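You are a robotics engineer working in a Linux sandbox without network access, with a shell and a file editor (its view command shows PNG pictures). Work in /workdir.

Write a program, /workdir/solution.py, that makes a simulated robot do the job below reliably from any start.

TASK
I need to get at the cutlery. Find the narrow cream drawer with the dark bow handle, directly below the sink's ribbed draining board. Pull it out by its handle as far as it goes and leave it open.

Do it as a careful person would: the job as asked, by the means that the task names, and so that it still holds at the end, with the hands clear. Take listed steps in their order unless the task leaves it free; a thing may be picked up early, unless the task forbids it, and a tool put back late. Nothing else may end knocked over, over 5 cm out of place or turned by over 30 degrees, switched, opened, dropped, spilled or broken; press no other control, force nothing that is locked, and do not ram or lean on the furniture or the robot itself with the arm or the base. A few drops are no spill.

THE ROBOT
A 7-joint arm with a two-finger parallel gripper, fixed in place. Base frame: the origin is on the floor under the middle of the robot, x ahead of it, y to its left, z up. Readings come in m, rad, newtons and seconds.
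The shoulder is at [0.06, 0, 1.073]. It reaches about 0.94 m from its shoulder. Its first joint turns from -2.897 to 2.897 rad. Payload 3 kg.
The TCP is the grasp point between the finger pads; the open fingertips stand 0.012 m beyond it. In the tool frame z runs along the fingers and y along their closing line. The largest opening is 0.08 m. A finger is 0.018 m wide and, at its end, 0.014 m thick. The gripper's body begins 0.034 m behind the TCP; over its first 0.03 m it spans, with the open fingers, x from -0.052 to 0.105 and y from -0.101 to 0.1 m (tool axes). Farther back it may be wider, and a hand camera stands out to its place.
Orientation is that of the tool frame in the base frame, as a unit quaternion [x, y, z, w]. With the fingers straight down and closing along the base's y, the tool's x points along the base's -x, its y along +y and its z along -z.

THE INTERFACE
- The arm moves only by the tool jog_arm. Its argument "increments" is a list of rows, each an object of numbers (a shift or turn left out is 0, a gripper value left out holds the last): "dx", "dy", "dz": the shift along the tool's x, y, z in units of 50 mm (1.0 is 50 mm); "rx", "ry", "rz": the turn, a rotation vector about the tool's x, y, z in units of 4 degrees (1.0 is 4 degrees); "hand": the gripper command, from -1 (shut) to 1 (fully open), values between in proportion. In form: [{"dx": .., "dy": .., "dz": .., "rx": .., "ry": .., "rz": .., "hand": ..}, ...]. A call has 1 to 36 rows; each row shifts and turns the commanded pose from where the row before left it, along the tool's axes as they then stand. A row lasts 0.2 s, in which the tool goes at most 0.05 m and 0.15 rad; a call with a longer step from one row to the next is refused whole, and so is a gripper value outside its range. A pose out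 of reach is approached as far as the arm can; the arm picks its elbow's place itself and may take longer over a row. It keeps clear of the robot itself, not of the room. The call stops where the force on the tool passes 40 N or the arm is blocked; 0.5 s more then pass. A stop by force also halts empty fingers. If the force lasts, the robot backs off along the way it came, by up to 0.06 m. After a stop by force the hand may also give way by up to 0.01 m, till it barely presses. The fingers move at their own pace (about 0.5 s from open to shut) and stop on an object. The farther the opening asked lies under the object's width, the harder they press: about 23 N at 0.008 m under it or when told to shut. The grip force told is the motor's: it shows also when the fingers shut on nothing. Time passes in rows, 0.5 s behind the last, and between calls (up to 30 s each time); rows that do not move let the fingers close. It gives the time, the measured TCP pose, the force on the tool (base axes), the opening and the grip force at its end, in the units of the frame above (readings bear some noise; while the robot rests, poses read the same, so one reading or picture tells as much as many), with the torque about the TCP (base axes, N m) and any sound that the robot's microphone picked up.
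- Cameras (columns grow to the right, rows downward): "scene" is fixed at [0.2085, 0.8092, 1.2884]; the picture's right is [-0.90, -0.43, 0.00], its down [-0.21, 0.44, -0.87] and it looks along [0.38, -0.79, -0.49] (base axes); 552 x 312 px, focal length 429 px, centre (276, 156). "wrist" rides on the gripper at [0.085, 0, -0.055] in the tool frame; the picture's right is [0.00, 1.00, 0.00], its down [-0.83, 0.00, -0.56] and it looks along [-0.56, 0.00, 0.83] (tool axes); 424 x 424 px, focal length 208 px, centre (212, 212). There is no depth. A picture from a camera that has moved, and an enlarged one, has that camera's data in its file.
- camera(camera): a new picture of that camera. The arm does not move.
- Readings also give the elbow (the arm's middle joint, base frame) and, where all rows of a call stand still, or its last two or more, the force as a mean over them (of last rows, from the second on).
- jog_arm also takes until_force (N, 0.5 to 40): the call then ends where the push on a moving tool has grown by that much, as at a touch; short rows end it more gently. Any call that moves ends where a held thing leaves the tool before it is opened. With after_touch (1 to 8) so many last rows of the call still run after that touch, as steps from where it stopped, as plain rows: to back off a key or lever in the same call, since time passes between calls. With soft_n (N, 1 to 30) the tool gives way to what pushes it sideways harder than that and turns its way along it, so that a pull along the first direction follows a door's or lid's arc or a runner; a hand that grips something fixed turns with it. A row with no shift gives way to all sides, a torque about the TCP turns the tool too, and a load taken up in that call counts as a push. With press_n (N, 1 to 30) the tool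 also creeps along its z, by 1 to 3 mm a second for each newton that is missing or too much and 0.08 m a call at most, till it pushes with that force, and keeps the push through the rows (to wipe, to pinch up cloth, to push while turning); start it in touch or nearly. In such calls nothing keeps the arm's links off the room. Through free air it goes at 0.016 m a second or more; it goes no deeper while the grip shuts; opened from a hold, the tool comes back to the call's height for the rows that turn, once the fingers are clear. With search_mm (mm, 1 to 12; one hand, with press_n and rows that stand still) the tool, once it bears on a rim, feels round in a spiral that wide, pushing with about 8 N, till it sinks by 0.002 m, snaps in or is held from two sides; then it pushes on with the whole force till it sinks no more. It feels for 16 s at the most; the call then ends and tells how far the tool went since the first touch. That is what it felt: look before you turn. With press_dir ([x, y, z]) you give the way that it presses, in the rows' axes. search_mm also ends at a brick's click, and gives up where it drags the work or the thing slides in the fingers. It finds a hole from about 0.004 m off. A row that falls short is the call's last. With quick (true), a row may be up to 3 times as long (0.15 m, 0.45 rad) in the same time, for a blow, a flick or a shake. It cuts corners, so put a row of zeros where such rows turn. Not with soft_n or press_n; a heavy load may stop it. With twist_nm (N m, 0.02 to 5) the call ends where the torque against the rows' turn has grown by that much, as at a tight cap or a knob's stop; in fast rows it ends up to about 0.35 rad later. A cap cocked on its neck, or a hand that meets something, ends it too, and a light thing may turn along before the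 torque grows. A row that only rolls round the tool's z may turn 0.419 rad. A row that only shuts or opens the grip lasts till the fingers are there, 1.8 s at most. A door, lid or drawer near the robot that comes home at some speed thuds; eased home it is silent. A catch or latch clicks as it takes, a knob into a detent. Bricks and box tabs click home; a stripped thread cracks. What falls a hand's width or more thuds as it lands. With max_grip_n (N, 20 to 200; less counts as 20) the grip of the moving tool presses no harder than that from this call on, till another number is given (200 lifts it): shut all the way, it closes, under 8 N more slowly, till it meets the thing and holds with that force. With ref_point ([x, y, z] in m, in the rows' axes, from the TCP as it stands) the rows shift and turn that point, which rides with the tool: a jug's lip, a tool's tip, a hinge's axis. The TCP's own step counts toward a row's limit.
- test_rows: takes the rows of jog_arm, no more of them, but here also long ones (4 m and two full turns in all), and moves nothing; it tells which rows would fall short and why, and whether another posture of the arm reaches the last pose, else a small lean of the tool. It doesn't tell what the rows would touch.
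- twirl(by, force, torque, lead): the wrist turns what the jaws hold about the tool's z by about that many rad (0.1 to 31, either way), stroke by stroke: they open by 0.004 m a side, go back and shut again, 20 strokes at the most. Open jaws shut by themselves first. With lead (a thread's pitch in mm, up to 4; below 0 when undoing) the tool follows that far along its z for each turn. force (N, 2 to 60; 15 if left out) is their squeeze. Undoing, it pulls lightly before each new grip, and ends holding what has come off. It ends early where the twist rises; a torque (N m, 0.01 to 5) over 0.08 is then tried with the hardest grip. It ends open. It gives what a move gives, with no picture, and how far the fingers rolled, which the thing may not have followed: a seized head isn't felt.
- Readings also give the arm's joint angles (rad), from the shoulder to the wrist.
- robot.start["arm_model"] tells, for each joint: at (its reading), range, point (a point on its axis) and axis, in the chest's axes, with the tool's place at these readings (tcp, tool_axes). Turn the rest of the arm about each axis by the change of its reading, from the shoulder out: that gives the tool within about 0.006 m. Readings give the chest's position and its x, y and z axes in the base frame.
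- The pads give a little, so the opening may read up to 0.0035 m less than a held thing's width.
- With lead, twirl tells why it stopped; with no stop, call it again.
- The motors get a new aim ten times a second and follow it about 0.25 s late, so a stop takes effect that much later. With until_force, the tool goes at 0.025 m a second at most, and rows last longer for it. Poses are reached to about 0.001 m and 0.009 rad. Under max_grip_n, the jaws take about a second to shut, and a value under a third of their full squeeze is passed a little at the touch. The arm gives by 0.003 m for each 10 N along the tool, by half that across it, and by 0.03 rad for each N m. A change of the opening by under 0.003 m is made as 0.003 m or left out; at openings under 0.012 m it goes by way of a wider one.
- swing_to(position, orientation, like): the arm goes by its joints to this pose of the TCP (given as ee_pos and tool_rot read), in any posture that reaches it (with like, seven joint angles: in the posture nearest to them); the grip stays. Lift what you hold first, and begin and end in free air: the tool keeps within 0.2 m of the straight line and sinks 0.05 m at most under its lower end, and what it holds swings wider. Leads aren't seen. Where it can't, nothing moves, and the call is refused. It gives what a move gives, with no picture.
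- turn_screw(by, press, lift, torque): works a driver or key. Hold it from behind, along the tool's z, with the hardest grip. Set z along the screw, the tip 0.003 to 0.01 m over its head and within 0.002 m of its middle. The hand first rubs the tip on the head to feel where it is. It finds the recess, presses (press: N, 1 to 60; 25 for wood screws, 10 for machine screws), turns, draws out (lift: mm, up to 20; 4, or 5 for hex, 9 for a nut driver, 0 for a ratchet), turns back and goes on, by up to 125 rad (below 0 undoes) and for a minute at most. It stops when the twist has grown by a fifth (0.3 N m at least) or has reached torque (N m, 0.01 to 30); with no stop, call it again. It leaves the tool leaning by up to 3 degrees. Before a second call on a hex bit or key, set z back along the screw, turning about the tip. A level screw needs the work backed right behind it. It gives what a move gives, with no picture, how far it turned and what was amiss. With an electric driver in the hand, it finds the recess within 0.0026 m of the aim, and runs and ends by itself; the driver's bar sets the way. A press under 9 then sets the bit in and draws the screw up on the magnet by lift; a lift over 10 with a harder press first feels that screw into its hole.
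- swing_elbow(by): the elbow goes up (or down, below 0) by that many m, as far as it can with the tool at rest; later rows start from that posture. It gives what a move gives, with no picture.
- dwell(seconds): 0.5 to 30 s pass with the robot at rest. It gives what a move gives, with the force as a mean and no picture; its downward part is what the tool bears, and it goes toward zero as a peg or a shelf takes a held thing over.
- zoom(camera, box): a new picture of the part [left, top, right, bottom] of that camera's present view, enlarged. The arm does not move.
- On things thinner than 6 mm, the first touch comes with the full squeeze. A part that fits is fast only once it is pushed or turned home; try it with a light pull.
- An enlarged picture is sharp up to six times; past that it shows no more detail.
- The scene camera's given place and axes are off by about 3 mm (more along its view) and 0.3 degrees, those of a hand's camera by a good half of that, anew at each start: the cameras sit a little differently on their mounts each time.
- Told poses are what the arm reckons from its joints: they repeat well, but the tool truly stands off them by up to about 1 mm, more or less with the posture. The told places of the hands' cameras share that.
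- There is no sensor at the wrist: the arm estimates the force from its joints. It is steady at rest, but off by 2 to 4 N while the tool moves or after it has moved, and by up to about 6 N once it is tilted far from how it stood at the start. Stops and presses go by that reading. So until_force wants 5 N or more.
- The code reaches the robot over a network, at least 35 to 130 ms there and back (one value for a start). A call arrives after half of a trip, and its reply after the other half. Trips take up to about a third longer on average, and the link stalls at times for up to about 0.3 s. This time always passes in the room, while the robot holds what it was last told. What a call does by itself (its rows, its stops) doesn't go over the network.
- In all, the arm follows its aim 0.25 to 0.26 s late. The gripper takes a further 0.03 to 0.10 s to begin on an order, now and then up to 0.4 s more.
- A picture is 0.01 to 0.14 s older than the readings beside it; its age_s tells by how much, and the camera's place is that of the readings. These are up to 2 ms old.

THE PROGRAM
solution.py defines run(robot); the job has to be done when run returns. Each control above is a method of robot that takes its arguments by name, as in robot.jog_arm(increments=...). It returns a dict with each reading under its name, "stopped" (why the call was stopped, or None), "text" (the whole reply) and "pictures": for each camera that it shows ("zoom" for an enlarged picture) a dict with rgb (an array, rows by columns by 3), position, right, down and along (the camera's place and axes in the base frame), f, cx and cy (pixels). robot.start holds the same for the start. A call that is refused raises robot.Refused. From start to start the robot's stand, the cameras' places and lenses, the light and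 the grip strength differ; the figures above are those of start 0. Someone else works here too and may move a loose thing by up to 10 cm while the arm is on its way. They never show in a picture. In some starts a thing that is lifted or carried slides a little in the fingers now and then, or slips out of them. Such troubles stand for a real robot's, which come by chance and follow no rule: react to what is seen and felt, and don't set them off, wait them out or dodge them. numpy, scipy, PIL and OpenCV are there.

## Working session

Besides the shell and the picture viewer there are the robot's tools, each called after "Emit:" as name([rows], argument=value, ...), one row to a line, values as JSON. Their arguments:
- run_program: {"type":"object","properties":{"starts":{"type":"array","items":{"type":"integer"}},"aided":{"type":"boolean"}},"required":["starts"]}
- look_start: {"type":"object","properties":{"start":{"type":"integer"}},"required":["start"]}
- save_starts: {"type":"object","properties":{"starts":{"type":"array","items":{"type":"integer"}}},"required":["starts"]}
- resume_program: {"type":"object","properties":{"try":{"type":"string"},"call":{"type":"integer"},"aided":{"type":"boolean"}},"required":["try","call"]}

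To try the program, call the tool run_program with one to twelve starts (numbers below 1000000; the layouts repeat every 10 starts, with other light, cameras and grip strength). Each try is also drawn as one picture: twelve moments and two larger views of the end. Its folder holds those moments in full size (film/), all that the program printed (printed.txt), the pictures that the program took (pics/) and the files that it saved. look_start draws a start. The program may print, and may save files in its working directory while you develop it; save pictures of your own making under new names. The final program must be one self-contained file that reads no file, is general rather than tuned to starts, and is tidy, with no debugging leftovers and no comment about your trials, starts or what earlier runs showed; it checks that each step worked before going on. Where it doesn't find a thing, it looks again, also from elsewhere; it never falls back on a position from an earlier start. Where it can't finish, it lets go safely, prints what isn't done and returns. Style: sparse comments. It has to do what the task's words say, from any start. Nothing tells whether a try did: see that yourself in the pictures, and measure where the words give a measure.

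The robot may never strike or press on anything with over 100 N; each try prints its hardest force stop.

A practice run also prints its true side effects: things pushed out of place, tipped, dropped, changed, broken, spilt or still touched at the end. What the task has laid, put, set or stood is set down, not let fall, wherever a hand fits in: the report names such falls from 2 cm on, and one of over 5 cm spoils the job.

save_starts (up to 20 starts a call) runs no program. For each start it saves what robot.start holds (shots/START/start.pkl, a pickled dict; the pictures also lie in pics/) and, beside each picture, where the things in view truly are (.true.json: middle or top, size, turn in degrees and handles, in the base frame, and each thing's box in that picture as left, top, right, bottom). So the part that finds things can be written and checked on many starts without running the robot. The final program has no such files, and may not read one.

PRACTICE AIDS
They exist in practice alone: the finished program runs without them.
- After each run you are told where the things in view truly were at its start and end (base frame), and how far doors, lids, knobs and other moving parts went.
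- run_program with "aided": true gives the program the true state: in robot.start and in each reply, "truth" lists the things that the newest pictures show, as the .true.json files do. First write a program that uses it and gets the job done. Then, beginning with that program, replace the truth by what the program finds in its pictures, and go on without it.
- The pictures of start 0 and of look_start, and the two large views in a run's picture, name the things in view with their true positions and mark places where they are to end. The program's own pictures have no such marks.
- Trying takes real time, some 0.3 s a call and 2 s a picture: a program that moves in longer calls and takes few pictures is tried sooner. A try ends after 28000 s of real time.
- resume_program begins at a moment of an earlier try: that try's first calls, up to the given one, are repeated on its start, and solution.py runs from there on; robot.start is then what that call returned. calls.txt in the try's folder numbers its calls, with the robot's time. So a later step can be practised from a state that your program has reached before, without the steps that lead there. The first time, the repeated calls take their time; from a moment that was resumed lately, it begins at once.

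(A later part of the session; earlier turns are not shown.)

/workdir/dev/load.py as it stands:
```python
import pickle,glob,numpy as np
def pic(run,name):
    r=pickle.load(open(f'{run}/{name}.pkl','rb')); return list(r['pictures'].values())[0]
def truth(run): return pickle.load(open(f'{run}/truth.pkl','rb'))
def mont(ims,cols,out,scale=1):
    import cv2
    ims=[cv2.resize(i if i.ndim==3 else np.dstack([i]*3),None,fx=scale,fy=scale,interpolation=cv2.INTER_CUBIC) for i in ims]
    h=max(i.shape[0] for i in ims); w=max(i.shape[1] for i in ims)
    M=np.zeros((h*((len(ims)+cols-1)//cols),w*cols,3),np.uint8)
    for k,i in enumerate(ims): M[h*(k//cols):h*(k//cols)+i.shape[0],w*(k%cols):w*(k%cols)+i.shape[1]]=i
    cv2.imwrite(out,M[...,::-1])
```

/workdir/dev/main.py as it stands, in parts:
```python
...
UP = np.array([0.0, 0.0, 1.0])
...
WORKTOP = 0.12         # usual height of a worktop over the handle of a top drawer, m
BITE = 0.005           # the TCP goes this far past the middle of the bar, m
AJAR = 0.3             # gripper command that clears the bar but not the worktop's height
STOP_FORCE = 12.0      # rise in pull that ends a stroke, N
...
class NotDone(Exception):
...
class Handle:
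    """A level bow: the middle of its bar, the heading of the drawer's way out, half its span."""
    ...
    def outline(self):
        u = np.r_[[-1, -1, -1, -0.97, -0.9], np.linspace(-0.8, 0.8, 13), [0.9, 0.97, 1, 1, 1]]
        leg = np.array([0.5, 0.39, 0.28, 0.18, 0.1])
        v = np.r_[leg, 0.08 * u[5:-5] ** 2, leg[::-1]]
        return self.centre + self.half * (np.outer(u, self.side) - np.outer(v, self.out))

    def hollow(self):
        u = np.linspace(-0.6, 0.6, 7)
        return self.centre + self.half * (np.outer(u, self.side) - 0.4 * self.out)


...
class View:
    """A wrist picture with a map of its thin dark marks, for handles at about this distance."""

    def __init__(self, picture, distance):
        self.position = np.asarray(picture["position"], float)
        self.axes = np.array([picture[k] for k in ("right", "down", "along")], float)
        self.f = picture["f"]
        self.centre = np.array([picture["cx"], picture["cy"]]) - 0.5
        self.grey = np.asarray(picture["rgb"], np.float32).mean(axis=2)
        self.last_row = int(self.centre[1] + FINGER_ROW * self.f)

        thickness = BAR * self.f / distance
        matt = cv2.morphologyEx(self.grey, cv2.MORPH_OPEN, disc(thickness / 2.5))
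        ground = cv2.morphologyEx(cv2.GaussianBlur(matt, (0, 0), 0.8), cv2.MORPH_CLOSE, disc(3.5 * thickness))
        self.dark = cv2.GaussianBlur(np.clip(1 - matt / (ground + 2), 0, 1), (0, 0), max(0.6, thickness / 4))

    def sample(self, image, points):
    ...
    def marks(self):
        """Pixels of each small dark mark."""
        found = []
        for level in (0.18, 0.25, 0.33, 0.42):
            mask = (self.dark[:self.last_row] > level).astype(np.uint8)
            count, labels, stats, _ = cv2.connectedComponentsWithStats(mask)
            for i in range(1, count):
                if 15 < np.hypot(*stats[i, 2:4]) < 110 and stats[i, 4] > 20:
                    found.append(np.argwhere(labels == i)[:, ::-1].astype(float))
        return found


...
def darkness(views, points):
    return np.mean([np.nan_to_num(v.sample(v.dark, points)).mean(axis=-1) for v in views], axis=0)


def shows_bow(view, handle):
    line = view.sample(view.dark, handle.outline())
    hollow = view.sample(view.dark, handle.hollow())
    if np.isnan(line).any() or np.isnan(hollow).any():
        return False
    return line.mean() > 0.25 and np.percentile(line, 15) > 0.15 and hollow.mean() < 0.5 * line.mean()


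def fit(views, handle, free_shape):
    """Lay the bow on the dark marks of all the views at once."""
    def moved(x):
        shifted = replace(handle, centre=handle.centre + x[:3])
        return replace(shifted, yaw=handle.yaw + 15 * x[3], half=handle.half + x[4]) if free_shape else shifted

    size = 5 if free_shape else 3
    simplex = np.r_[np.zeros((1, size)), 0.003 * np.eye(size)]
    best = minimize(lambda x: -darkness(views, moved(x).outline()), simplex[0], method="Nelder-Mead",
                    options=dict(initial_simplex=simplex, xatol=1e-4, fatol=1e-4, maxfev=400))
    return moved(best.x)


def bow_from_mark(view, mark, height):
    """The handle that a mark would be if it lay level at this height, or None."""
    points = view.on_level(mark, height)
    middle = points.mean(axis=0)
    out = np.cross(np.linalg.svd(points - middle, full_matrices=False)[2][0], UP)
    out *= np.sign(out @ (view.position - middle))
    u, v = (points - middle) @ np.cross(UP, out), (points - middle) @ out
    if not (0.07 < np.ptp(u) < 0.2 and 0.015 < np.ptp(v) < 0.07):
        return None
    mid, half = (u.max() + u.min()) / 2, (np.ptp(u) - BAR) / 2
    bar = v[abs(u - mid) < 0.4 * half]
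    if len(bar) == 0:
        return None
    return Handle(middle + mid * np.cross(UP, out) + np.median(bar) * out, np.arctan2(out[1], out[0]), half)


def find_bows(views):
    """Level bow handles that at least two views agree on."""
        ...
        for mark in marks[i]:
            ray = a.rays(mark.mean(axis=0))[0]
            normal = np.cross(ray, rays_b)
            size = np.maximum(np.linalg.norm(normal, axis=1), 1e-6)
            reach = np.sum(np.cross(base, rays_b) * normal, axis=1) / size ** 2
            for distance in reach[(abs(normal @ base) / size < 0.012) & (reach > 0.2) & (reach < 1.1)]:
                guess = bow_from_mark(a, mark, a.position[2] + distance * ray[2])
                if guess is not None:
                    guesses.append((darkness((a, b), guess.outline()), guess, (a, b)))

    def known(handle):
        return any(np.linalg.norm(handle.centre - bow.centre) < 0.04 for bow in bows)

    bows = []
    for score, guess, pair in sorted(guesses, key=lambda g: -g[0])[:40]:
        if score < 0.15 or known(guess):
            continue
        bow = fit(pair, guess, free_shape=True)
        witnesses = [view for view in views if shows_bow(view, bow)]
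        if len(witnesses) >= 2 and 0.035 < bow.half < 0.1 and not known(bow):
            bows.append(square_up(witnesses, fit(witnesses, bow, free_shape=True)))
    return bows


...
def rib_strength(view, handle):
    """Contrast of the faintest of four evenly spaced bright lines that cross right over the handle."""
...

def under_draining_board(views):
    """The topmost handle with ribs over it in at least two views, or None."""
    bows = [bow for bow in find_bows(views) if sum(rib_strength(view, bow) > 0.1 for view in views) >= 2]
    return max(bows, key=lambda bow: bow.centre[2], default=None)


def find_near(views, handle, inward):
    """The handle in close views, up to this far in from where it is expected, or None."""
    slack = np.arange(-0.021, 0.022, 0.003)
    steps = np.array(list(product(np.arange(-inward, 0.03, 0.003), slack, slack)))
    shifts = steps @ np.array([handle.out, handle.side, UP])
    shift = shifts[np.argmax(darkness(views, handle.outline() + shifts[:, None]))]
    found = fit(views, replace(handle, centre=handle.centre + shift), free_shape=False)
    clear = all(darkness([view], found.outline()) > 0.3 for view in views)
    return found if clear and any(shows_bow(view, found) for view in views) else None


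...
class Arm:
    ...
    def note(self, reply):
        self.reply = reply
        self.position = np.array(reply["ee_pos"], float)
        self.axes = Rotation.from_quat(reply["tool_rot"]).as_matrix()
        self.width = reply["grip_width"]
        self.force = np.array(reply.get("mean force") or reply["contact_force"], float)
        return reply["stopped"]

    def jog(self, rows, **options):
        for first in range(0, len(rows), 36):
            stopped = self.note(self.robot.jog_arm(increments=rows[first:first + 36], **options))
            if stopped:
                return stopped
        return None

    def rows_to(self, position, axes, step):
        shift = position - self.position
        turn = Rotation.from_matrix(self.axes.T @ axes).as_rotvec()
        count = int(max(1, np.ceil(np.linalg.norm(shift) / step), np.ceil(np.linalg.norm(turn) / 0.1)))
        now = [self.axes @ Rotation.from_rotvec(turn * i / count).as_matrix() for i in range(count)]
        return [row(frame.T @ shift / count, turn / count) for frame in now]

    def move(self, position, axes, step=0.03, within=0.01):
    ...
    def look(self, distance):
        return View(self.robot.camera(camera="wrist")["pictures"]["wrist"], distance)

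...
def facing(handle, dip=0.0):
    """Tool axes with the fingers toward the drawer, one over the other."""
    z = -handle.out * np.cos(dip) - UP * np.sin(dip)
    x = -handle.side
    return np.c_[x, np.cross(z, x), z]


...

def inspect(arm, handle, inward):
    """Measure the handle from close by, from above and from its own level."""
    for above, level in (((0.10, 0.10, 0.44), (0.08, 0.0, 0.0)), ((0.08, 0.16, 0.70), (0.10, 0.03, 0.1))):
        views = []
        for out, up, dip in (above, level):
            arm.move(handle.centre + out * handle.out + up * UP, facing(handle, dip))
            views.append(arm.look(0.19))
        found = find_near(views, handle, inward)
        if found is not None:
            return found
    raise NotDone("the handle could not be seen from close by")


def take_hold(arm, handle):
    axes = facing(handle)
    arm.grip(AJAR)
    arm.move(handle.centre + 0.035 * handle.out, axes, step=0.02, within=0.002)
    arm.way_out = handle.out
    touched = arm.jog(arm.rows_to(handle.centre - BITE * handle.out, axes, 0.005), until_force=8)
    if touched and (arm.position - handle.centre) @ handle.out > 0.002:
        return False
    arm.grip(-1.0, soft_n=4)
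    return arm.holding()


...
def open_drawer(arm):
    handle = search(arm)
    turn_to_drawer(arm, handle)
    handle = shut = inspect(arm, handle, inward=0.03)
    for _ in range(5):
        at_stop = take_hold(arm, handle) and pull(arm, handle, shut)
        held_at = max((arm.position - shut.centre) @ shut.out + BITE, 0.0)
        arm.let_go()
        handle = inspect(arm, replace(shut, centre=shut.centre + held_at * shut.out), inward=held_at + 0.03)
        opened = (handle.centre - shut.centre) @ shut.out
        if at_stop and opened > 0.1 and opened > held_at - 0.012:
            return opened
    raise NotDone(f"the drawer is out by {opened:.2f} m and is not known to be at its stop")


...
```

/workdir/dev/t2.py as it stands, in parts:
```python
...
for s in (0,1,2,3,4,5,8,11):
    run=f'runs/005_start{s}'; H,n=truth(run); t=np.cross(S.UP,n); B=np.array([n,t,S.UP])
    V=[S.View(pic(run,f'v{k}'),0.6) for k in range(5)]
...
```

```bash
cd /workdir; cat > dev/t3.py <<'E'
import sys,time,json; sys.path[:0]=['dev']
from load import *
import main as S, itertools
np.set_printoptions(precision=2,suppress=True,linewidth=170)
n=np.array([-1,-1,0])/2**.5; t=np.cross(S.UP,n); B=np.array([n,t,S.UP])
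for s in (0,1,2,4,5,8,11,13,14,15):
    run=f'runs/006_start{s}'; H=np.array(json.load(open(f'shots/{s}/pics/000_scene.true.json'))['things'][0]['handles'][0])
    V=[S.View(pic(run,f'v{k}'),0.6) for k in range(5)]
    print('start',s)
    for idx in ((1,2),(1,2,3),(0,3,4),(0,1,2,3,4)):
        vs=[V[i] for i in idx]; t0=time.time()
        bows=S.find_bows(vs)
        for b in bows:
            print('  ',idx,(B@(b.centre-H)*1000).round(),'yaw %.1f half %.3f'%(np.degrees(b.yaw),b.half),np.array([S.rib_strength(v,b) for v in vs]),'dark',np.array([S.darkness([v],b.outline()) for v in vs]),'%.1fs'%(time.time()-t0))
mont([pic(f'runs/006_start{s}',f'v{k}')['rgb'] for s in (0,8,11) for k in range(1,5)],4,'m.png')
E
python dev/t3.py
```

```text
start 0
   (1, 2) [ 4. -2.  3.] yaw -134.9 half 0.047 [0.   0.35] dark [0.47 0.45] 0.9s
   (1, 2, 3) [ 1. -1. -1.] yaw -134.8 half 0.047 [0.   0.35 0.31] dark [0.47 0.45 0.53] 0.8s
   (0, 3, 4) [   5. -598.    2.] yaw -134.8 half 0.047 [0. 0. 0.] dark [0.   0.47 0.46] 1.4s
   (0, 1, 2, 3, 4) [ 1. -1. -1.] yaw -134.8 half 0.047 [0.   0.   0.35 0.31 0.  ] dark [0.   0.47 0.45 0.53 0.  ] 1.4s
   (0, 1, 2, 3, 4) [   5. -598.    2.] yaw -134.8 half 0.047 [0. 0. 0. 0. 0.] dark [0.   0.   0.   0.47 0.46] 1.4s
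start 1
   (1, 2) [-12.   4. -12.] yaw -134.6 half 0.048 [0.  0.4] dark [0.54 0.53] 1.2s
   (1, 2, 3) [-149.  341. -271.] yaw 109.0 half 0.036 [0. 0. 0.] dark [0.68 0.7  0.61] 0.8s
   (1, 2, 3) [-10.   4. -10.] yaw -134.7 half 0.048 [0.   0.4  0.35] dark [0.53 0.53 0.55] 0.8s
   (0, 3, 4) [  -4. -599.   -2.] yaw -134.8 half 0.047 [0. 0. 0.] dark [0.   0.55 0.54] 1.1s
   (0, 1, 2, 3, 4) [  -4. -599.   -2.] yaw -134.8 half 0.047 [0. 0. 0. 0. 0.] dark [0.   0.   0.   0.55 0.54] 1.9s
   (0, 1, 2, 3, 4) [-149.  341. -271.] yaw 109.0 half 0.036 [0. 0. 0. 0. 0.] dark [0.51 0.68 0.7  0.61 0.  ] 1.9s
   (0, 1, 2, 3, 4) [-10.   4. -10.] yaw -134.7 half 0.048 [0.   0.   0.4  0.35 0.  ] dark [0.   0.53 0.53 0.55 0.  ] 1.9s
start 2
   (1, 2) [-7.  0. -6.] yaw -135.0 half 0.048 [0.  0.4] dark [0.49 0.45] 1.0s
   (1, 2, 3) [-8.  0. -7.] yaw -135.0 half 0.048 [0.   0.41 0.32] dark [0.48 0.45 0.5 ] 1.1s
   (0, 3, 4) [   1. -598.    5.] yaw -135.1 half 0.047 [0. 0. 0.] dark [0.   0.51 0.45] 1.1s
   (0, 1, 2, 3, 4) [   1. -598.    5.] yaw -135.1 half 0.047 [0. 0. 0. 0. 0.] dark [0.   0.   0.   0.51 0.45] 1.7s
   (0, 1, 2, 3, 4) [-8.  0. -7.] yaw -135.0 half 0.048 [0.   0.   0.41 0.32 0.  ] dark [0.   0.48 0.45 0.5  0.  ] 1.7s
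start 4
   (1, 2) [ 2. -3.  4.] yaw -135.1 half 0.047 [0.   0.37] dark [0.53 0.49] 1.1s
   (1, 2, 3) [ 1. -3.  2.] yaw -135.1 half 0.047 [0.   0.37 0.3 ] dark [0.51 0.5  0.51] 0.8s
   (0, 3, 4) [  -4. -603.   -5.] yaw -135.1 half 0.048 [0. 0. 0.] dark [0.   0.51 0.47] 1.4s
   (0, 1, 2, 3, 4) [ 1. -3.  2.] yaw -135.1 half 0.047 [0.   0.   0.37 0.3  0.  ] dark [0.   0.51 0.5  0.51 0.  ] 1.5s
   (0, 1, 2, 3, 4) [  -4. -603.   -5.] yaw -135.1 half 0.048 [0. 0. 0. 0. 0.] dark [0.   0.   0.   0.51 0.47] 1.5s
start 5
   (1, 2) [-18.   4. -20.] yaw -134.1 half 0.049 [0.   0.35] dark [0.43 0.41] 1.7s
   (1, 2, 3) [-13.   4. -10.] yaw -134.3 half 0.048 [0.   0.34 0.24] dark [0.28 0.42 0.45] 1.4s
   (0, 3, 4) [ -14. -604.  -13.] yaw -134.4 half 0.049 [0. 0. 0.] dark [0.   0.4  0.38] 1.7s
   (0, 1, 2, 3, 4) [-13.   4. -10.] yaw -134.3 half 0.048 [0.   0.   0.34 0.24 0.  ] dark [0.   0.28 0.42 0.45 0.  ] 2.0s
start 8
   (1, 2) [ -9.   0. -11.] yaw -135.0 half 0.048 [0.   0.23] dark [0.35 0.32] 2.1s
   (0, 3, 4) [  -6. -601.   -8.] yaw -134.7 half 0.047 [0. 0. 0.] dark [0.   0.33 0.3 ] 1.2s
start 11
   (1, 2) [ 2. -5.  2.] yaw -134.8 half 0.047 [0.  0.3] dark [0.44 0.42] 1.5s
   (1, 2, 3) [ 3. -5.  3.] yaw -134.9 half 0.047 [0.   0.3  0.21] dark [0.44 0.42 0.44] 1.4s
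   (0, 3, 4) [   5. -599.    3.] yaw -134.7 half 0.047 [0. 0. 0.] dark [0.   0.44 0.42] 1.5s
   (0, 1, 2, 3, 4) [ 3. -5.  3.] yaw -134.9 half 0.047 [0.   0.   0.3  0.21 0.  ] dark [0.   0.44 0.42 0.44 0.  ] 2.4s
start 13
   (1, 2) [-1.  2. -1.] yaw -134.8 half 0.047 [0.   0.33] dark [0.45 0.43] 1.6s
   (1, 2) [ -92.  374. -252.] yaw -135.8 half 0.047 [0. 0.] dark [0.52 0.58] 1.6s
   (1, 2, 3) [-2.  2. -3.] yaw -134.9 half 0.048 [0.   0.33 0.24] dark [0.45 0.43 0.5 ] 0.7s
   (0, 3, 4) [   2. -596.    3.] yaw -135.0 half 0.047 [0. 0. 0.] dark [0.   0.43 0.45] 1.5s
   (0, 3, 4) [   1. -596.    3.] yaw -135.0 half 0.047 [0. 0. 0.] dark [0.   0.43 0.45] 1.5s
   (0, 1, 2, 3, 4) [-2.  2. -3.] yaw -134.9 half 0.048 [0.   0.   0.33 0.24 0.  ] dark [0.   0.45 0.43 0.5  0.  ] 1.1s
   (0, 1, 2, 3, 4) [   2. -596.    3.] yaw -135.0 half 0.047 [0. 0. 0. 0. 0.] dark [0.   0.   0.   0.43 0.45] 1.1s
start 14
   (1, 2) [ 3. -1. -1.] yaw -135.1 half 0.048 [0.  0.2] dark [0.39 0.35] 1.7s
   (0, 3, 4) [   8. -594.    5.] yaw -134.9 half 0.047 [0. 0. 0.] dark [0.   0.38 0.35] 2.1s
start 15
   (1, 2) [-8.  1. -7.] yaw -134.0 half 0.048 [0.   0.36] dark [0.39 0.35] 2.6s
   (1, 2, 3) [  82.  157. -115.] yaw 139.6 half 0.037 [0. 0. 0.] dark [0.11 0.58 0.37] 2.3s
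   (0, 3, 4) [  -3. -597.    0.] yaw -134.4 half 0.046 [0. 0. 0.] dark [0.   0.39 0.35] 1.8s
   (0, 3, 4) [  24. -579.   34.] yaw -134.3 half 0.037 [0. 0. 0.] dark [0.   0.39 0.33] 1.8s
   (0, 1, 2, 3, 4) [  82.  157. -115.] yaw 139.6 half 0.037 [0. 0. 0. 0. 0.] dark [0.01 0.11 0.58 0.37 0.  ] 2.4s
```

View /workdir/m.png

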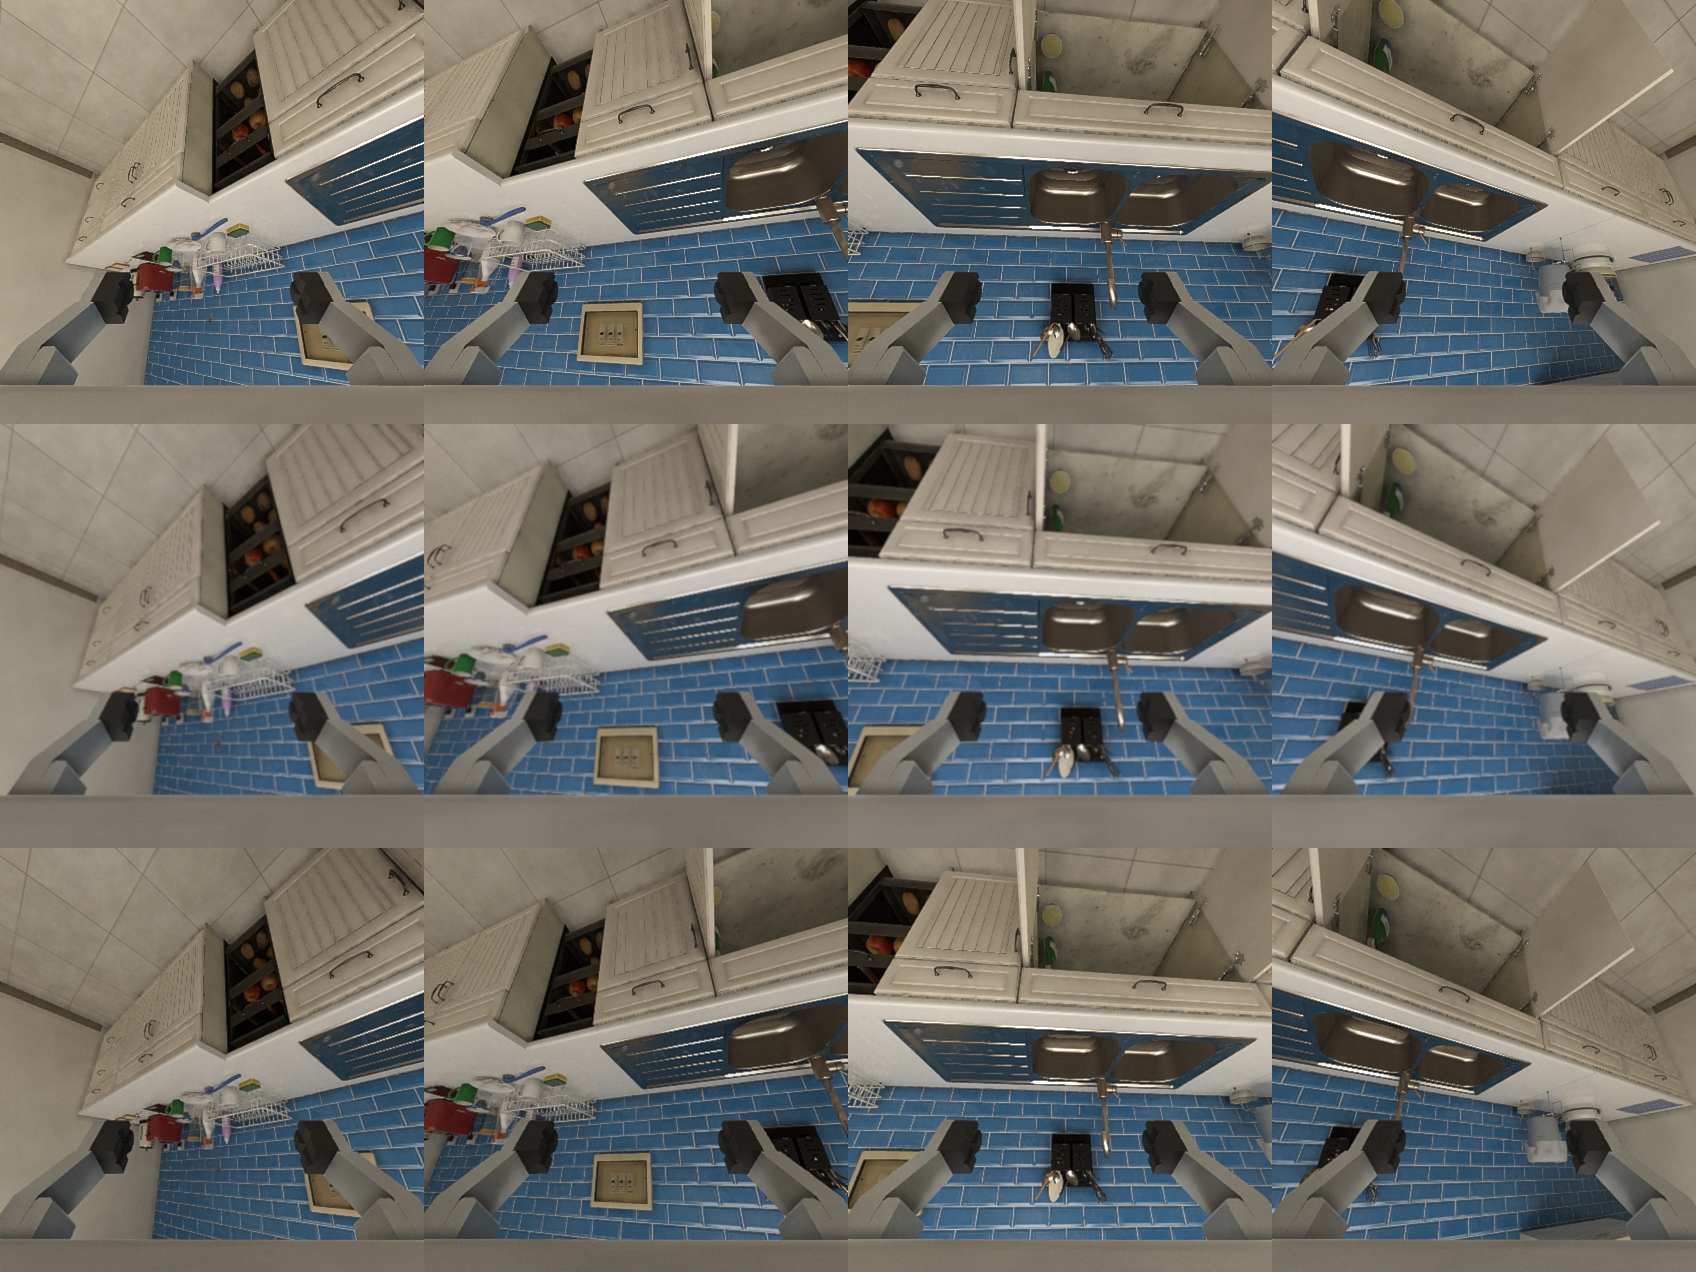

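```bash
cd /workdir; python - <<'E'
s=open('dev/main.py').read()
s=s.replace('''        self.dark = cv2.GaussianBlur(np.clip(1 - matt / (ground + 2), 0, 1), (0, 0), max(0.6, thickness / 4))
''','''        pale = ground > 0.55 * np.median(self.grey[:self.last_row])
        self.dark = cv2.GaussianBlur(np.clip(1 - matt / (ground + 1), 0, 1) * pale, (0, 0), max(0.6, thickness / 4))
''')
s=s.replace('"""A wrist picture with a map of its thin dark marks, for handles at about this distance."""','"""A wrist picture with a map of thin dark marks on pale ground, for handles at about this distance."""')
s=s.replace('line.mean() > 0.25 and np.percentile(line, 15) > 0.15 and hollow.mean() < 0.5 * line.mean()','line.mean() > 0.18 and np.percentile(line, 15) > 0.1 and hollow.mean() < 0.5 * line.mean()')
s=s.replace('''                    guesses.append((darkness((a, b), guess.outline()), guess, (a, b)))
''','''                    score = min(darkness([v], guess.outline()) - darkness([v], guess.hollow()) for v in (a, b))
                    guesses.append((score, guess, (a, b)))
''').replace('if score < 0.15 or known','if score < 0.05 or known').replace('[:40]','[:60]')
s=s.replace('for level in (0.18, 0.25, 0.33, 0.42)','for level in (0.14, 0.19, 0.25, 0.33, 0.42)')
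s=s.replace('''    slack = np.arange(-0.021, 0.022, 0.003)
    steps = np.array(list(product(np.arange(-inward, 0.03, 0.003), slack, slack)))''','''    steps = np.array(list(product(np.arange(-inward, 0.035, 0.004), np.arange(-0.02, 0.021, 0.004),
                                  np.arange(-0.033, 0.034, 0.003))))''')
s=s.replace('inward=0.03)','inward=0.035)').replace('held_at + 0.03)','held_at + 0.035)')
open('dev/main.py','w').write(s)
E
cat > dev/t4.py <<'E'
import sys,time,json; sys.path[:0]=['dev']
from load import *
import main as S, cv2
np.set_printoptions(precision=2,suppress=True,linewidth=170)
n=np.array([-1,-1,0])/2**.5; t=np.cross(S.UP,n); B=np.array([n,t,S.UP])
rng=np.random.default_rng(0)
def deg(p,mode):
    im=p['rgb'].astype(np.float32)
    if mode=='blur': im=cv2.GaussianBlur(im,(0,0),0.9)
    if mode=='dark': im=im*0.45+rng.normal(0,4,im.shape)
    if mode=='bright': im=im*1.7
    return dict(p,rgb=np.clip(im,0,255).astype(np.uint8))
for mode in sys.argv[1:]:
  print(mode)
  for s in (0,1,2,4,5,8,11,13,14,15):
    run=f'runs/006_start{s}'; H=np.array(json.load(open(f'shots/{s}/pics/000_scene.true.json'))['things'][0]['handles'][0])
    V=[S.View(deg(pic(run,f'v{k}'),mode),0.6) for k in range(5)]
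    t0=time.time(); vs=V[1:4]; h=S.under_draining_board(vs); dt=time.time()-t0
    wrong=S.under_draining_board([V[0],V[4],V[3]])
    if h is None: print(s,'NONE',[((B@(b.centre-H)*1000).round(),np.array([S.rib_strength(v,b) for v in vs])) for b in S.find_bows(vs)]); continue
    out=[s,(B@(h.centre-H)*1000).round(),round(np.degrees(h.yaw),1),np.array([S.rib_strength(v,h) for v in vs]),np.array([S.darkness([v],h.outline()) for v in vs]),round(dt,1),None if wrong is None else (B@(wrong.centre-H)*1000).round()]
    if s<12:
        run=f'runs/005_start{s}'
        C=[S.View(deg(pic(run,k),mode),0.19) for k in ('obl','lev')]
        f=S.find_near(C,h,0.035)
        out+=['near',f and (B@(f.centre-H)*1000).round(1),f and np.array([S.darkness([v],f.outline()) for v in C])]
        if f:
            C=[S.View(deg(pic(run,k),mode),0.19) for k in ('obl2','lev2')]; t0=time.time()
            g=S.find_near(C,S.replace(f,centre=f.centre+0.38*f.out),0.415)
            out+=['end',g and (B@(g.centre-f.centre)*1000).round(1),round(time.time()-t0,1)]
    print(*out)
E
(python dev/t4.py none dark > a.txt &  python dev/t4.py blur bright > b.txt; wait); cat a.txt b.txt
```

```text
none
0 [ 2. -1. -1.] -134.8 [0.   0.35 0.31] [0.47 0.45 0.53] 1.0 None near [ 0.3 -0.4 -1.1] [0.64 0.66] end [380.2  -0.1   0.1] 0.2
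1 [-11.   4. -10.] -134.7 [0.   0.4  0.33] [0.53 0.53 0.55] 1.2 None near [-2.3  0.  -0.1] [0.67 0.68] end [380.1   0.1   0.4] 0.2
2 [-8.  0. -7.] -135.0 [0.   0.41 0.32] [0.48 0.44 0.5 ] 0.9 None near [ 0.1 -1.  -2.3] [0.63 0.66] end [379.   -0.1   0.7] 0.3
4 [ 1. -3.  2.] -135.1 [0.   0.37 0.3 ] [0.51 0.49 0.51] 1.2 None near [ 0.3 -0.3 -0.3] [0.67 0.69] end [379.3  -0.7   0.3] 0.2
5 [-17.   5. -16.] -134.4 [0.   0.34 0.24] [0.34 0.42 0.42] 0.9 None near [-3.6  1.4 -1. ] [0.58 0.63] end [379.5   1.   -1. ] 0.2
8 [ -9.   0. -10.] -135.0 [0.   0.22 0.18] [0.35 0.32 0.38] 1.9 None near [-3.2 -0.9 -0.2] [0.54 0.61] end [380.    0.3  -0.4] 0.2
11 [ 2. -5.  2.] -134.8 [0.   0.31 0.22] [0.44 0.42 0.44] 1.4 None near [-0.5 -1.6 -0.2] [0.62 0.67] end [380.3  -0.4   0.5] 0.3
13 [-2.  1. -3.] -134.9 [0.   0.33 0.25] [0.45 0.43 0.5 ] 1.0 None
14 [ 6. -1.  1.] -135.2 [0.  0.2 0.2] [0.38 0.34 0.4 ] 1.0 None
15 [-6.  2. -2.] -134.2 [0.   0.35 0.21] [0.3  0.36 0.35] 2.0 None
dark
0 [ 2. -1. -1.] -134.9 [0.   0.29 0.26] [0.48 0.45 0.55] 1.3 None near [ 0.3 -0.4 -1.1] [0.64 0.68] end [380.3  -0.3   0.1] 0.3
1 [-9.  4. -8.] -134.8 [0.   0.34 0.33] [0.53 0.53 0.55] 1.6 None near [-2.2  0.1 -0.2] [0.68 0.7 ] end [379.9   0.3   0.4] 0.3
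2 [-8.  0. -7.] -135.0 [0.   0.36 0.29] [0.49 0.45 0.51] 1.2 None near [-0.  -1.  -2.4] [0.64 0.67] end [379.1  -0.    0.7] 0.2
4 [ 1. -3.  2.] -135.2 [0.   0.31 0.27] [0.51 0.5  0.51] 1.5 None near [ 0.3 -0.2 -0.3] [0.68 0.7 ] end [379.2  -0.7   0.3] 0.3
5 [-18.   6. -17.] -134.5 [0.   0.29 0.2 ] [0.35 0.43 0.44] 0.8 None near [-3.7  1.3 -1. ] [0.58 0.65] end [379.6   1.1  -1. ] 0.2
8 [ 20. -10.  27.] -134.9 [0.   0.21 0.14] [0.11 0.28 0.33] 2.1 None near [-1.3 -6.4 -0.2] [0.51 0.65] end [379.7  -0.4  -0.4] 0.2
11 [ 1. -5.  1.] -134.8 [0.   0.24 0.18] [0.45 0.44 0.45] 0.7 None near [-0.6 -1.6 -0.2] [0.63 0.69] end [380.4  -0.4   0.5] 0.2
13 [-2.  1. -3.] -134.8 [0.   0.3  0.19] [0.46 0.43 0.51] 0.8 None
14 [ 6. -1.  2.] -135.1 [0.   0.2  0.16] [0.39 0.35 0.41] 0.7 None
15 [-6.  2. -2.] -134.2 [0.   0.33 0.19] [0.31 0.37 0.38] 1.7 None
blur
0 [ 2. -2. -0.] -134.9 [0.   0.2  0.18] [0.38 0.34 0.42] 1.8 None near [ 0.2 -0.5 -1.3] [0.58 0.63] end [380.4  -0.3   0.1] 0.3
1 [-11.   3.  -9.] -134.8 [0.   0.17 0.15] [0.41 0.38 0.39] 0.7 None near [-2.4 -0.4 -0.3] [0.59 0.63] end [379.6   0.4  -0.1] 0.2
2 [-9. -0. -7.] -135.1 [0.   0.21 0.17] [0.38 0.34 0.4 ] 1.6 None near [ 0.2 -1.4 -2.4] [0.57 0.63] end [379.    0.1   0.7] 0.2
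4 [-1. -3.  1.] -135.3 [0.   0.17 0.14] [0.39 0.35 0.38] 1.1 None near [ 0.  -0.3 -0.5] [0.59 0.63] end [379.9  -1.3   0.5] 0.2
5 [-17.   5. -16.] -134.5 [0.   0.18 0.13] [0.3  0.33 0.33] 0.9 None near [-3.7  1.3 -1. ] [0.53 0.61] end [379.6   1.   -1. ] 0.2
8 [-10.   0. -10.] -135.1 [0.   0.14 0.11] [0.28 0.25 0.31] 1.4 None near [-3.1 -1.  -0.2] [0.51 0.6 ] end [379.9   0.3  -0.4] 0.2
11 [ 1. -5.  2.] -135.2 [0.   0.15 0.11] [0.34 0.32 0.34] 2.5 None near [-0.4 -2.2 -0.2] [0.57 0.65] end [380.4  -0.4   0.5] 0.2
13 [-2.  1. -2.] -135.0 [0.   0.19 0.15] [0.36 0.33 0.4 ] 1.4 None
14 [ 5. -1.  1.] -135.2 [0.   0.12 0.12] [0.3  0.27 0.3 ] 2.0 None
15 [-5.  1. -0.] -134.1 [0.   0.2  0.13] [0.27 0.28 0.28] 1.3 None
bright
0 [ 2. -1. -1.] -134.8 [0.   0.37 0.33] [0.46 0.44 0.53] 0.6 None near [ 0.3 -0.5 -1.1] [0.63 0.66] end [380.2  -0.1   0.1] 0.2
1 [-10.   4.  -9.] -134.7 [0.   0.41 0.37] [0.5  0.47 0.51] 0.7 None near [-2.3  0.2 -0.2] [0.62 0.63] end [380.2   0.2   0.4] 0.1
2 [-8.  0. -7.] -135.0 [0.   0.44 0.34] [0.48 0.44 0.5 ] 0.6 None near [ 0.1 -0.9 -2.3] [0.63 0.66] end [379.   -0.2   0.7] 0.2
4 [ 1. -3.  2.] -135.1 [0.   0.39 0.32] [0.49 0.47 0.47] 0.7 None near [ 0.3 -0.3 -0.3] [0.65 0.67] end [379.2  -0.7   0.3] 0.2
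5 [-17.   5. -16.] -134.4 [0.   0.36 0.26] [0.34 0.42 0.42] 0.7 None near [-3.7  1.4 -1. ] [0.58 0.63] end [379.6   1.1  -0.9] 0.2
8 [-6. -0. -7.] -135.1 [0.   0.24 0.19] [0.33 0.32 0.37] 2.1 None near [-2.9 -0.7 -0.1] [0.54 0.61] end [380.    0.2  -0.4] 0.2
11 [ 2. -5.  2.] -134.9 [0.   0.33 0.23] [0.43 0.42 0.43] 0.8 None near [-0.5 -1.6 -0.2] [0.62 0.67] end [380.3  -0.5   0.5] 0.2
13 [-2.  1. -3.] -134.9 [0.   0.36 0.26] [0.45 0.42 0.5 ] 0.6 None
14 [ 6. -1.  1.] -135.2 [0.   0.21 0.21] [0.34 0.3  0.38] 1.7 None
15 [-6.  2. -2.] -134.3 [0.   0.37 0.22] [0.3  0.36 0.35] 1.3 None
```

```bash
cd /workdir; python - <<'E'
s=open('dev/main.py').read()
def rep(a,b):
    global s
    assert a in s,a
    s=s.replace(a,b)
rep("BITE = 0.005 ","BITE = 0.003 ")
rep("# gripper command that clears the bar but not the worktop's height","# gripper command for an opening of about 0.05 m")
a=s.index('def fit('); b=s.index('def bow_from_mark')
s=s[:a]+'''def fit(views, handle, may_turn):
    """Lay the bow on the dark marks of all the views at once."""
    def moved(x):
        return Handle(handle.centre + x[:3], handle.yaw + (15 * x[4] if may_turn else 0), handle.half + x[3])

    size = 5 if may_turn else 4
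    simplex = np.r_[np.zeros((1, size)), 0.003 * np.eye(size)]
    best = minimize(lambda x: -darkness(views, moved(x).outline()), simplex[0], method="Nelder-Mead",
                    options=dict(initial_simplex=simplex, xatol=1e-4, fatol=1e-4, maxfev=400))
    return moved(best.x)


'''+s[b:]
s=s.replace('free_shape=','may_turn=')
a=s.index('def under_draining_board'); b=s.index('def find_near')
s=s[:a]+'''def under_draining_board(views):
    """The handle that has ribs over it in at least two views, or None."""
    bows = [bow for bow in find_bows(views) if sum(rib_strength(view, bow) > 0.07 for view in views) >= 2]
    return max(bows, key=lambda bow: darkness(views, bow.outline()), default=None)


'''+s[b:]
a=s.index('def inspect('); b=s.index('def take_hold')
s=s[:a]+'''def inspect(arm, handle, inward):
    """Measure the handle from close by, from above and from its own level."""
    usual, other = ((0.10, 0.10, 0.44), (0.08, 0.0, 0.0)), ((0.07, 0.15, 0.60), (0.10, 0.03, 0.10))
    for stations in (usual, other, usual, other):
        poses = [(handle.centre + out * handle.out + up * UP, facing(handle, dip)) for out, up, dip in stations]
        views = []
        for position, axes in sorted(poses, key=lambda pose: np.linalg.norm(pose[0] - arm.position)):
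            arm.move(position, axes, within=0.04)
            views.append(arm.look(0.19))
        found = find_near(views, handle, inward)
        if found is None:
            continue
        if np.linalg.norm(found.centre - handle.centre) < 0.035:
            return found
        handle, inward = found, 0.035
    raise NotDone("the handle could not be seen from close by")


'''+s[b:]
open('dev/main.py','w').write(s)
E
cat dev/main.py > solution.py; cat >> solution.py <<'E'

def run(robot):
    arm=Arm(robot)
    arm.move(np.r_[arm.position[:2], 1.2], arm.axes)
    rows=arm.rows_to(np.array([0.1,0.0,1.2]),arm.axes,0.03)
    r=robot.test_rows(increments=rows); print(r)
    r=robot.jog_arm(increments=rows); print(r['stopped']); print(r['text']); print(r.keys())
E
```

```text
(no output)
```

Emit:
run_program(starts=[0], aided=true)

```text
start 0: the program ran to its end; ended at 6 s after 3 calls; force stops 0; side effects: none; picture: runs/007_start0/film.png
truly, at the start (base frame, m): cutlery drawer middle [0.864, 0.443, 0.737], slid to 0.0 (shut 0.0, open 0.38)
truly, at the end (base frame, m): cutlery drawer middle [0.864, 0.443, 0.737], slid to 0.0 (shut 0.0, open 0.38)
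truly, parts that move: cutlery drawer slides from 0 (shut) to 380 (open) mm: 0 at the start, 0 to 0 on the way, 0 at the end
{'stopped': None, 'text': 'every row is in reach', 'every row is in reach': '', 'truth': [{'name': 'cutlery drawer', 'centre': [0.864, 0.443, 0.737], 'handles': [[0.714, 0.298, 0.749]], 'moves': 'slides', 'axis': [-0.71, -0.71, 0.0], 'now': 0.0, 'shut_open': [0.0, 0.38]}], 'pictures': {}}
None
time: 6.1
ee_pos: [0.0994, -0.0004, 1.2]
tool_rot: [-0.001, 1.0, 0.0, 0.002]
contact_force: [-0.7, 0.2, 0.6]
moment: [0.11, -0.12, 0.06]
grip_width: 0.0799
gripper_force: 0.1
joint angles: [-0.014, -1.669, 0.0, 2.648, 0.0, 2.157, -0.016]
elbow: [-0.262, 0.005, 1.125]
joints allow a turn about the tool's z of: [0.349, -4.712]
chest position: [0.0001, 0.0001, 1.0729]
chest axes: [[1.0, 0.0, 0.0], [0.0, 1.0, 0.0], [0.0, 0.0, 1.0]]
dict_keys(['stopped', 'text', 'time', 'ee_pos', 'tool_rot', 'contact_force', 'moment', 'grip_width', 'gripper_force', 'joint angles', 'elbow', "joints allow a turn about the tool's z of", 'chest position', 'chest axes', 'truth', 'pictures'])
```

```bash
cd /workdir; cat dev/main.py > solution.py; cat >> solution.py <<'E'

def run(robot):
    arm=Arm(robot)
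    arm.move(np.r_[arm.position[:2], 1.2], arm.axes)
    rows=arm.rows_to(np.array([0.48,0.0,1.8]),arm.axes,0.03)
    r=robot.test_rows(increments=rows); print(r['text'])
    r=robot.jog_arm(increments=rows); print(r['stopped']); print(r['text']); arm.note(r)
    print(arm.jog(arm.rows_to(np.array([0.48,0.0,1.3]),arm.axes,0.03)),arm.position)
E
```

```text
(no output)
```

Emit:
run_program(starts=[0], aided=true)

```text
start 0: the program ran to its end; ended at 8 s after 4 calls; force stops 0; side effects: none; picture: runs/008_start0/film.png
truly, at the start (base frame, m): cutlery drawer middle [0.864, 0.443, 0.737], slid to 0.0 (shut 0.0, open 0.38)
truly, at the end (base frame, m): cutlery drawer middle [0.864, 0.443, 0.737], slid to 0.0 (shut 0.0, open 0.38)
truly, parts that move: cutlery drawer slides from 0 (shut) to 380 (open) mm: 0 at the start, 0 to 0 on the way, 0 at the end
would fall short: row 11, 12, 13, 14, 15, 16, 17, 18, 19, 20, 21 (row 11: the arm is stretched; short by 0.011 m and 0.0 rad; no clear posture reaches the last pose from here)
None
time: 5.9
ee_pos: [0.4814, -0.0039, 1.504]
tool_rot: [-0.001, 1.0, 0.0, 0.002]
contact_force: [-0.8, -0.1, -0.6]
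moment: [0.04, -0.14, 0.15]
grip_width: 0.0799
gripper_force: 0.1
joint angles: [-0.01, 0.215, 0.0, 0.487, 0.0, 2.436, -0.01]
elbow: [0.208, -0.001, 1.364]
out of reach, approached as far as the arm can: row 11 (row 11: the arm is stretched; short by 0.011 m and 0.0 rad)
joints allow a turn about the tool's z of: [2.094, -3.665]
chest position: [0.0002, 0.0001, 1.0729]
chest axes: [[1.0, 0.0, -0.0001], [0.0, 1.0, 0.0], [0.0001, 0.0, 1.0]]
None [ 4.7930e-01 -2.0000e-04  1.3005e+00]
```

```bash
cd /workdir; cp dev/main.py solution.py
```

```text
(no output)
```

Emit:
run_program(starts=[0,1,2,8,15,16])

```text
start 0: the program ran to its end; ended at 50 s after 28 calls; force stops 0; side effects: none; picture: runs/009_start0/film.png
truly, at the start (base frame, m): cutlery drawer middle [0.864, 0.443, 0.737], slid to 0.0 (shut 0.0, open 0.38)
truly, at the end (base frame, m): cutlery drawer middle [0.596, 0.174, 0.737], slid to 0.3799 (shut 0.0, open 0.38); teaspoon middle [0.608, 0.099, 0.713], turned 45.0 degrees; spoon middle [0.572, 0.135, 0.715], turned 45.0 degrees; spoon middle [0.538, 0.169, 0.715], turned 45.0 degrees; teaspoon middle [0.634, 0.074, 0.713], turned 45.0 degrees; teaspoon middle [0.659, 0.048, 0.713], turned 45.0 degrees
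truly, parts that move: cutlery drawer slides from 0 (shut) to 380 (open) mm: 0 at the start, 0 to 380 on the way, 379.9 at the end; narrow cupboard door turns from 0 (shut) to 105 (open) degrees: 0 at the start, 0 to 0 on the way, 0 at the end; right sink door turns from 0 (shut) to 105 (open) degrees: 89 at the start, 89 to 89 on the way, 89 at the end
The cutlery drawer stands open at its stop, 0.380 m out.

start 1: the program ran to its end; ended at 51 s after 28 calls; force stops 0; side effects: none; picture: runs/009_start1/film.png
truly, at the start (base frame, m): cutlery drawer middle [0.935, 0.513, 0.737], slid to 0.0 (shut 0.0, open 0.38)
truly, at the end (base frame, m): cutlery drawer middle [0.666, 0.245, 0.737], slid to 0.3799 (shut 0.0, open 0.38); teaspoon middle [0.679, 0.17, 0.713], turned 45.0 degrees; spoon middle [0.643, 0.206, 0.715], turned 45.0 degrees; spoon middle [0.609, 0.24, 0.715], turned 45.0 degrees; teaspoon middle [0.704, 0.145, 0.713], turned 45.0 degrees; spoon middle [0.575, 0.274, 0.715], turned 45.0 degrees; teaspoon middle [0.73, 0.119, 0.713], turned 45.0 degrees
truly, parts that move: cutlery drawer slides from 0 (shut) to 380 (open) mm: 0 at the start, 0 to 380 on the way, 379.9 at the end; narrow cupboard door turns from 0 (shut) to 105 (open) degrees: 0 at the start, 0 to 0 on the way, 0 at the end; right sink door turns from 0 (shut) to 105 (open) degrees: 89 at the start, 89 to 89 on the way, 89 at the end
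The cutlery drawer stands open at its stop, 0.379 m out.

start 2: the program ran to its end; ended at 52 s after 29 calls; force stops 0; side effects: none; picture: runs/009_start2/film.png
truly, at the start (base frame, m): cutlery drawer middle [0.864, 0.513, 0.737], slid to 0.0 (shut 0.0, open 0.38)
truly, at the end (base frame, m): cutlery drawer middle [0.596, 0.244, 0.737], slid to 0.3799 (shut 0.0, open 0.38); teaspoon middle [0.608, 0.17, 0.713], turned 45.0 degrees; spoon middle [0.572, 0.206, 0.715], turned 45.0 degrees; spoon middle [0.538, 0.24, 0.715], turned 45.0 degrees; spoon middle [0.504, 0.274, 0.715], turned 45.0 degrees; teaspoon middle [0.634, 0.144, 0.713], turned 45.0 degrees; teaspoon middle [0.659, 0.119, 0.713], turned 45.0 degrees; spoon middle [0.47, 0.308, 0.715], turned 45.0 degrees
truly, parts that move: cutlery drawer slides from 0 (shut) to 380 (open) mm: 0 at the start, 0 to 380 on the way, 379.9 at the end; narrow cupboard door turns from 0 (shut) to 105 (open) degrees: 0 at the start, 0 to 0 on the way, 0 at the end; right sink door turns from 0 (shut) to 105 (open) degrees: 89 at the start, 89 to 89 on the way, 89 at the end
The cutlery drawer stands open at its stop, 0.380 m out.

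start 8: the program ran to its end; ended at 51 s after 28 calls; force stops 0; side effects: none; picture: runs/009_start8/film.png
truly, at the start (base frame, m): cutlery drawer middle [0.864, 0.513, 0.737], slid to 0.0 (shut 0.0, open 0.38)
truly, at the end (base frame, m): cutlery drawer middle [0.596, 0.245, 0.737], slid to 0.3799 (shut 0.0, open 0.38); teaspoon middle [0.608, 0.17, 0.713], turned 45.0 degrees; spoon middle [0.572, 0.206, 0.715], turned 45.0 degrees; spoon middle [0.538, 0.24, 0.715], turned 45.0 degrees; teaspoon middle [0.633, 0.144, 0.713], turned 45.0 degrees; spoon middle [0.504, 0.274, 0.715], turned 45.0 degrees; spoon middle [0.47, 0.308, 0.715], turned 45.0 degrees
truly, parts that move: cutlery drawer slides from 0 (shut) to 380 (open) mm: 0 at the start, 0 to 380 on the way, 379.9 at the end; narrow cupboard door turns from 0 (shut) to 105 (open) degrees: 0 at the start, 0 to 0 on the way, 0 at the end; right sink door turns from 0 (shut) to 105 (open) degrees: 89 at the start, 89 to 89 on the way, 89 at the end
The cutlery drawer stands open at its stop, 0.379 m out.

start 15: the program ran to its end; ended at 50 s after 28 calls; force stops 0; side effects: none; picture: runs/009_start15/film.png
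truly, at the start (base frame, m): cutlery drawer middle [0.864, 0.513, 0.737], slid to 0.0 (shut 0.0, open 0.38)
truly, at the end (base frame, m): cutlery drawer middle [0.596, 0.244, 0.737], slid to 0.38 (shut 0.0, open 0.38); teaspoon middle [0.608, 0.17, 0.713], turned 45.0 degrees; spoon middle [0.572, 0.206, 0.715], turned 45.0 degrees; spoon middle [0.538, 0.24, 0.715], turned 45.0 degrees; teaspoon middle [0.634, 0.144, 0.713], turned 45.0 degrees; spoon middle [0.504, 0.274, 0.715], turned 45.0 degrees; teaspoon middle [0.659, 0.119, 0.713], turned 45.0 degrees
truly, parts that move: cutlery drawer slides from 0 (shut) to 380 (open) mm: 0 at the start, 0 to 380 on the way, 380 at the end; narrow cupboard door turns from 0 (shut) to 105 (open) degrees: 0 at the start, 0 to 0 on the way, 0 at the end
The cutlery drawer stands open at its stop, 0.379 m out.

start 16: the program ran to its end; ended at 49 s after 28 calls; force stops 0; side effects: none; picture: runs/009_start16/film.png
truly, at the start (base frame, m): cutlery drawer middle [0.864, 0.442, 0.737], slid to 0.0 (shut 0.0, open 0.38)
truly, at the end (base frame, m): cutlery drawer middle [0.596, 0.174, 0.737], slid to 0.3799 (shut 0.0, open 0.38); teaspoon middle [0.608, 0.099, 0.713], turned 45.0 degrees; spoon middle [0.572, 0.135, 0.715], turned 45.0 degrees; spoon middle [0.538, 0.169, 0.715], turned 45.0 degrees; teaspoon middle [0.634, 0.074, 0.713], turned 45.0 degrees; spoon middle [0.504, 0.203, 0.715], turned 45.0 degrees; spoon middle [0.47, 0.237, 0.715], turned 45.0 degrees
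truly, parts that move: cutlery drawer slides from 0 (shut) to 380 (open) mm: 0 at the start, 0 to 380 on the way, 379.9 at the end; narrow cupboard door turns from 0 (shut) to 105 (open) degrees: 0 at the start, 0 to 0 on the way, 0 at the end; right sink door turns from 0 (shut) to 105 (open) degrees: 89 at the start, 89 to 89 on the way, 89 at the end
The cutlery drawer stands open at its stop, 0.380 m out.
```

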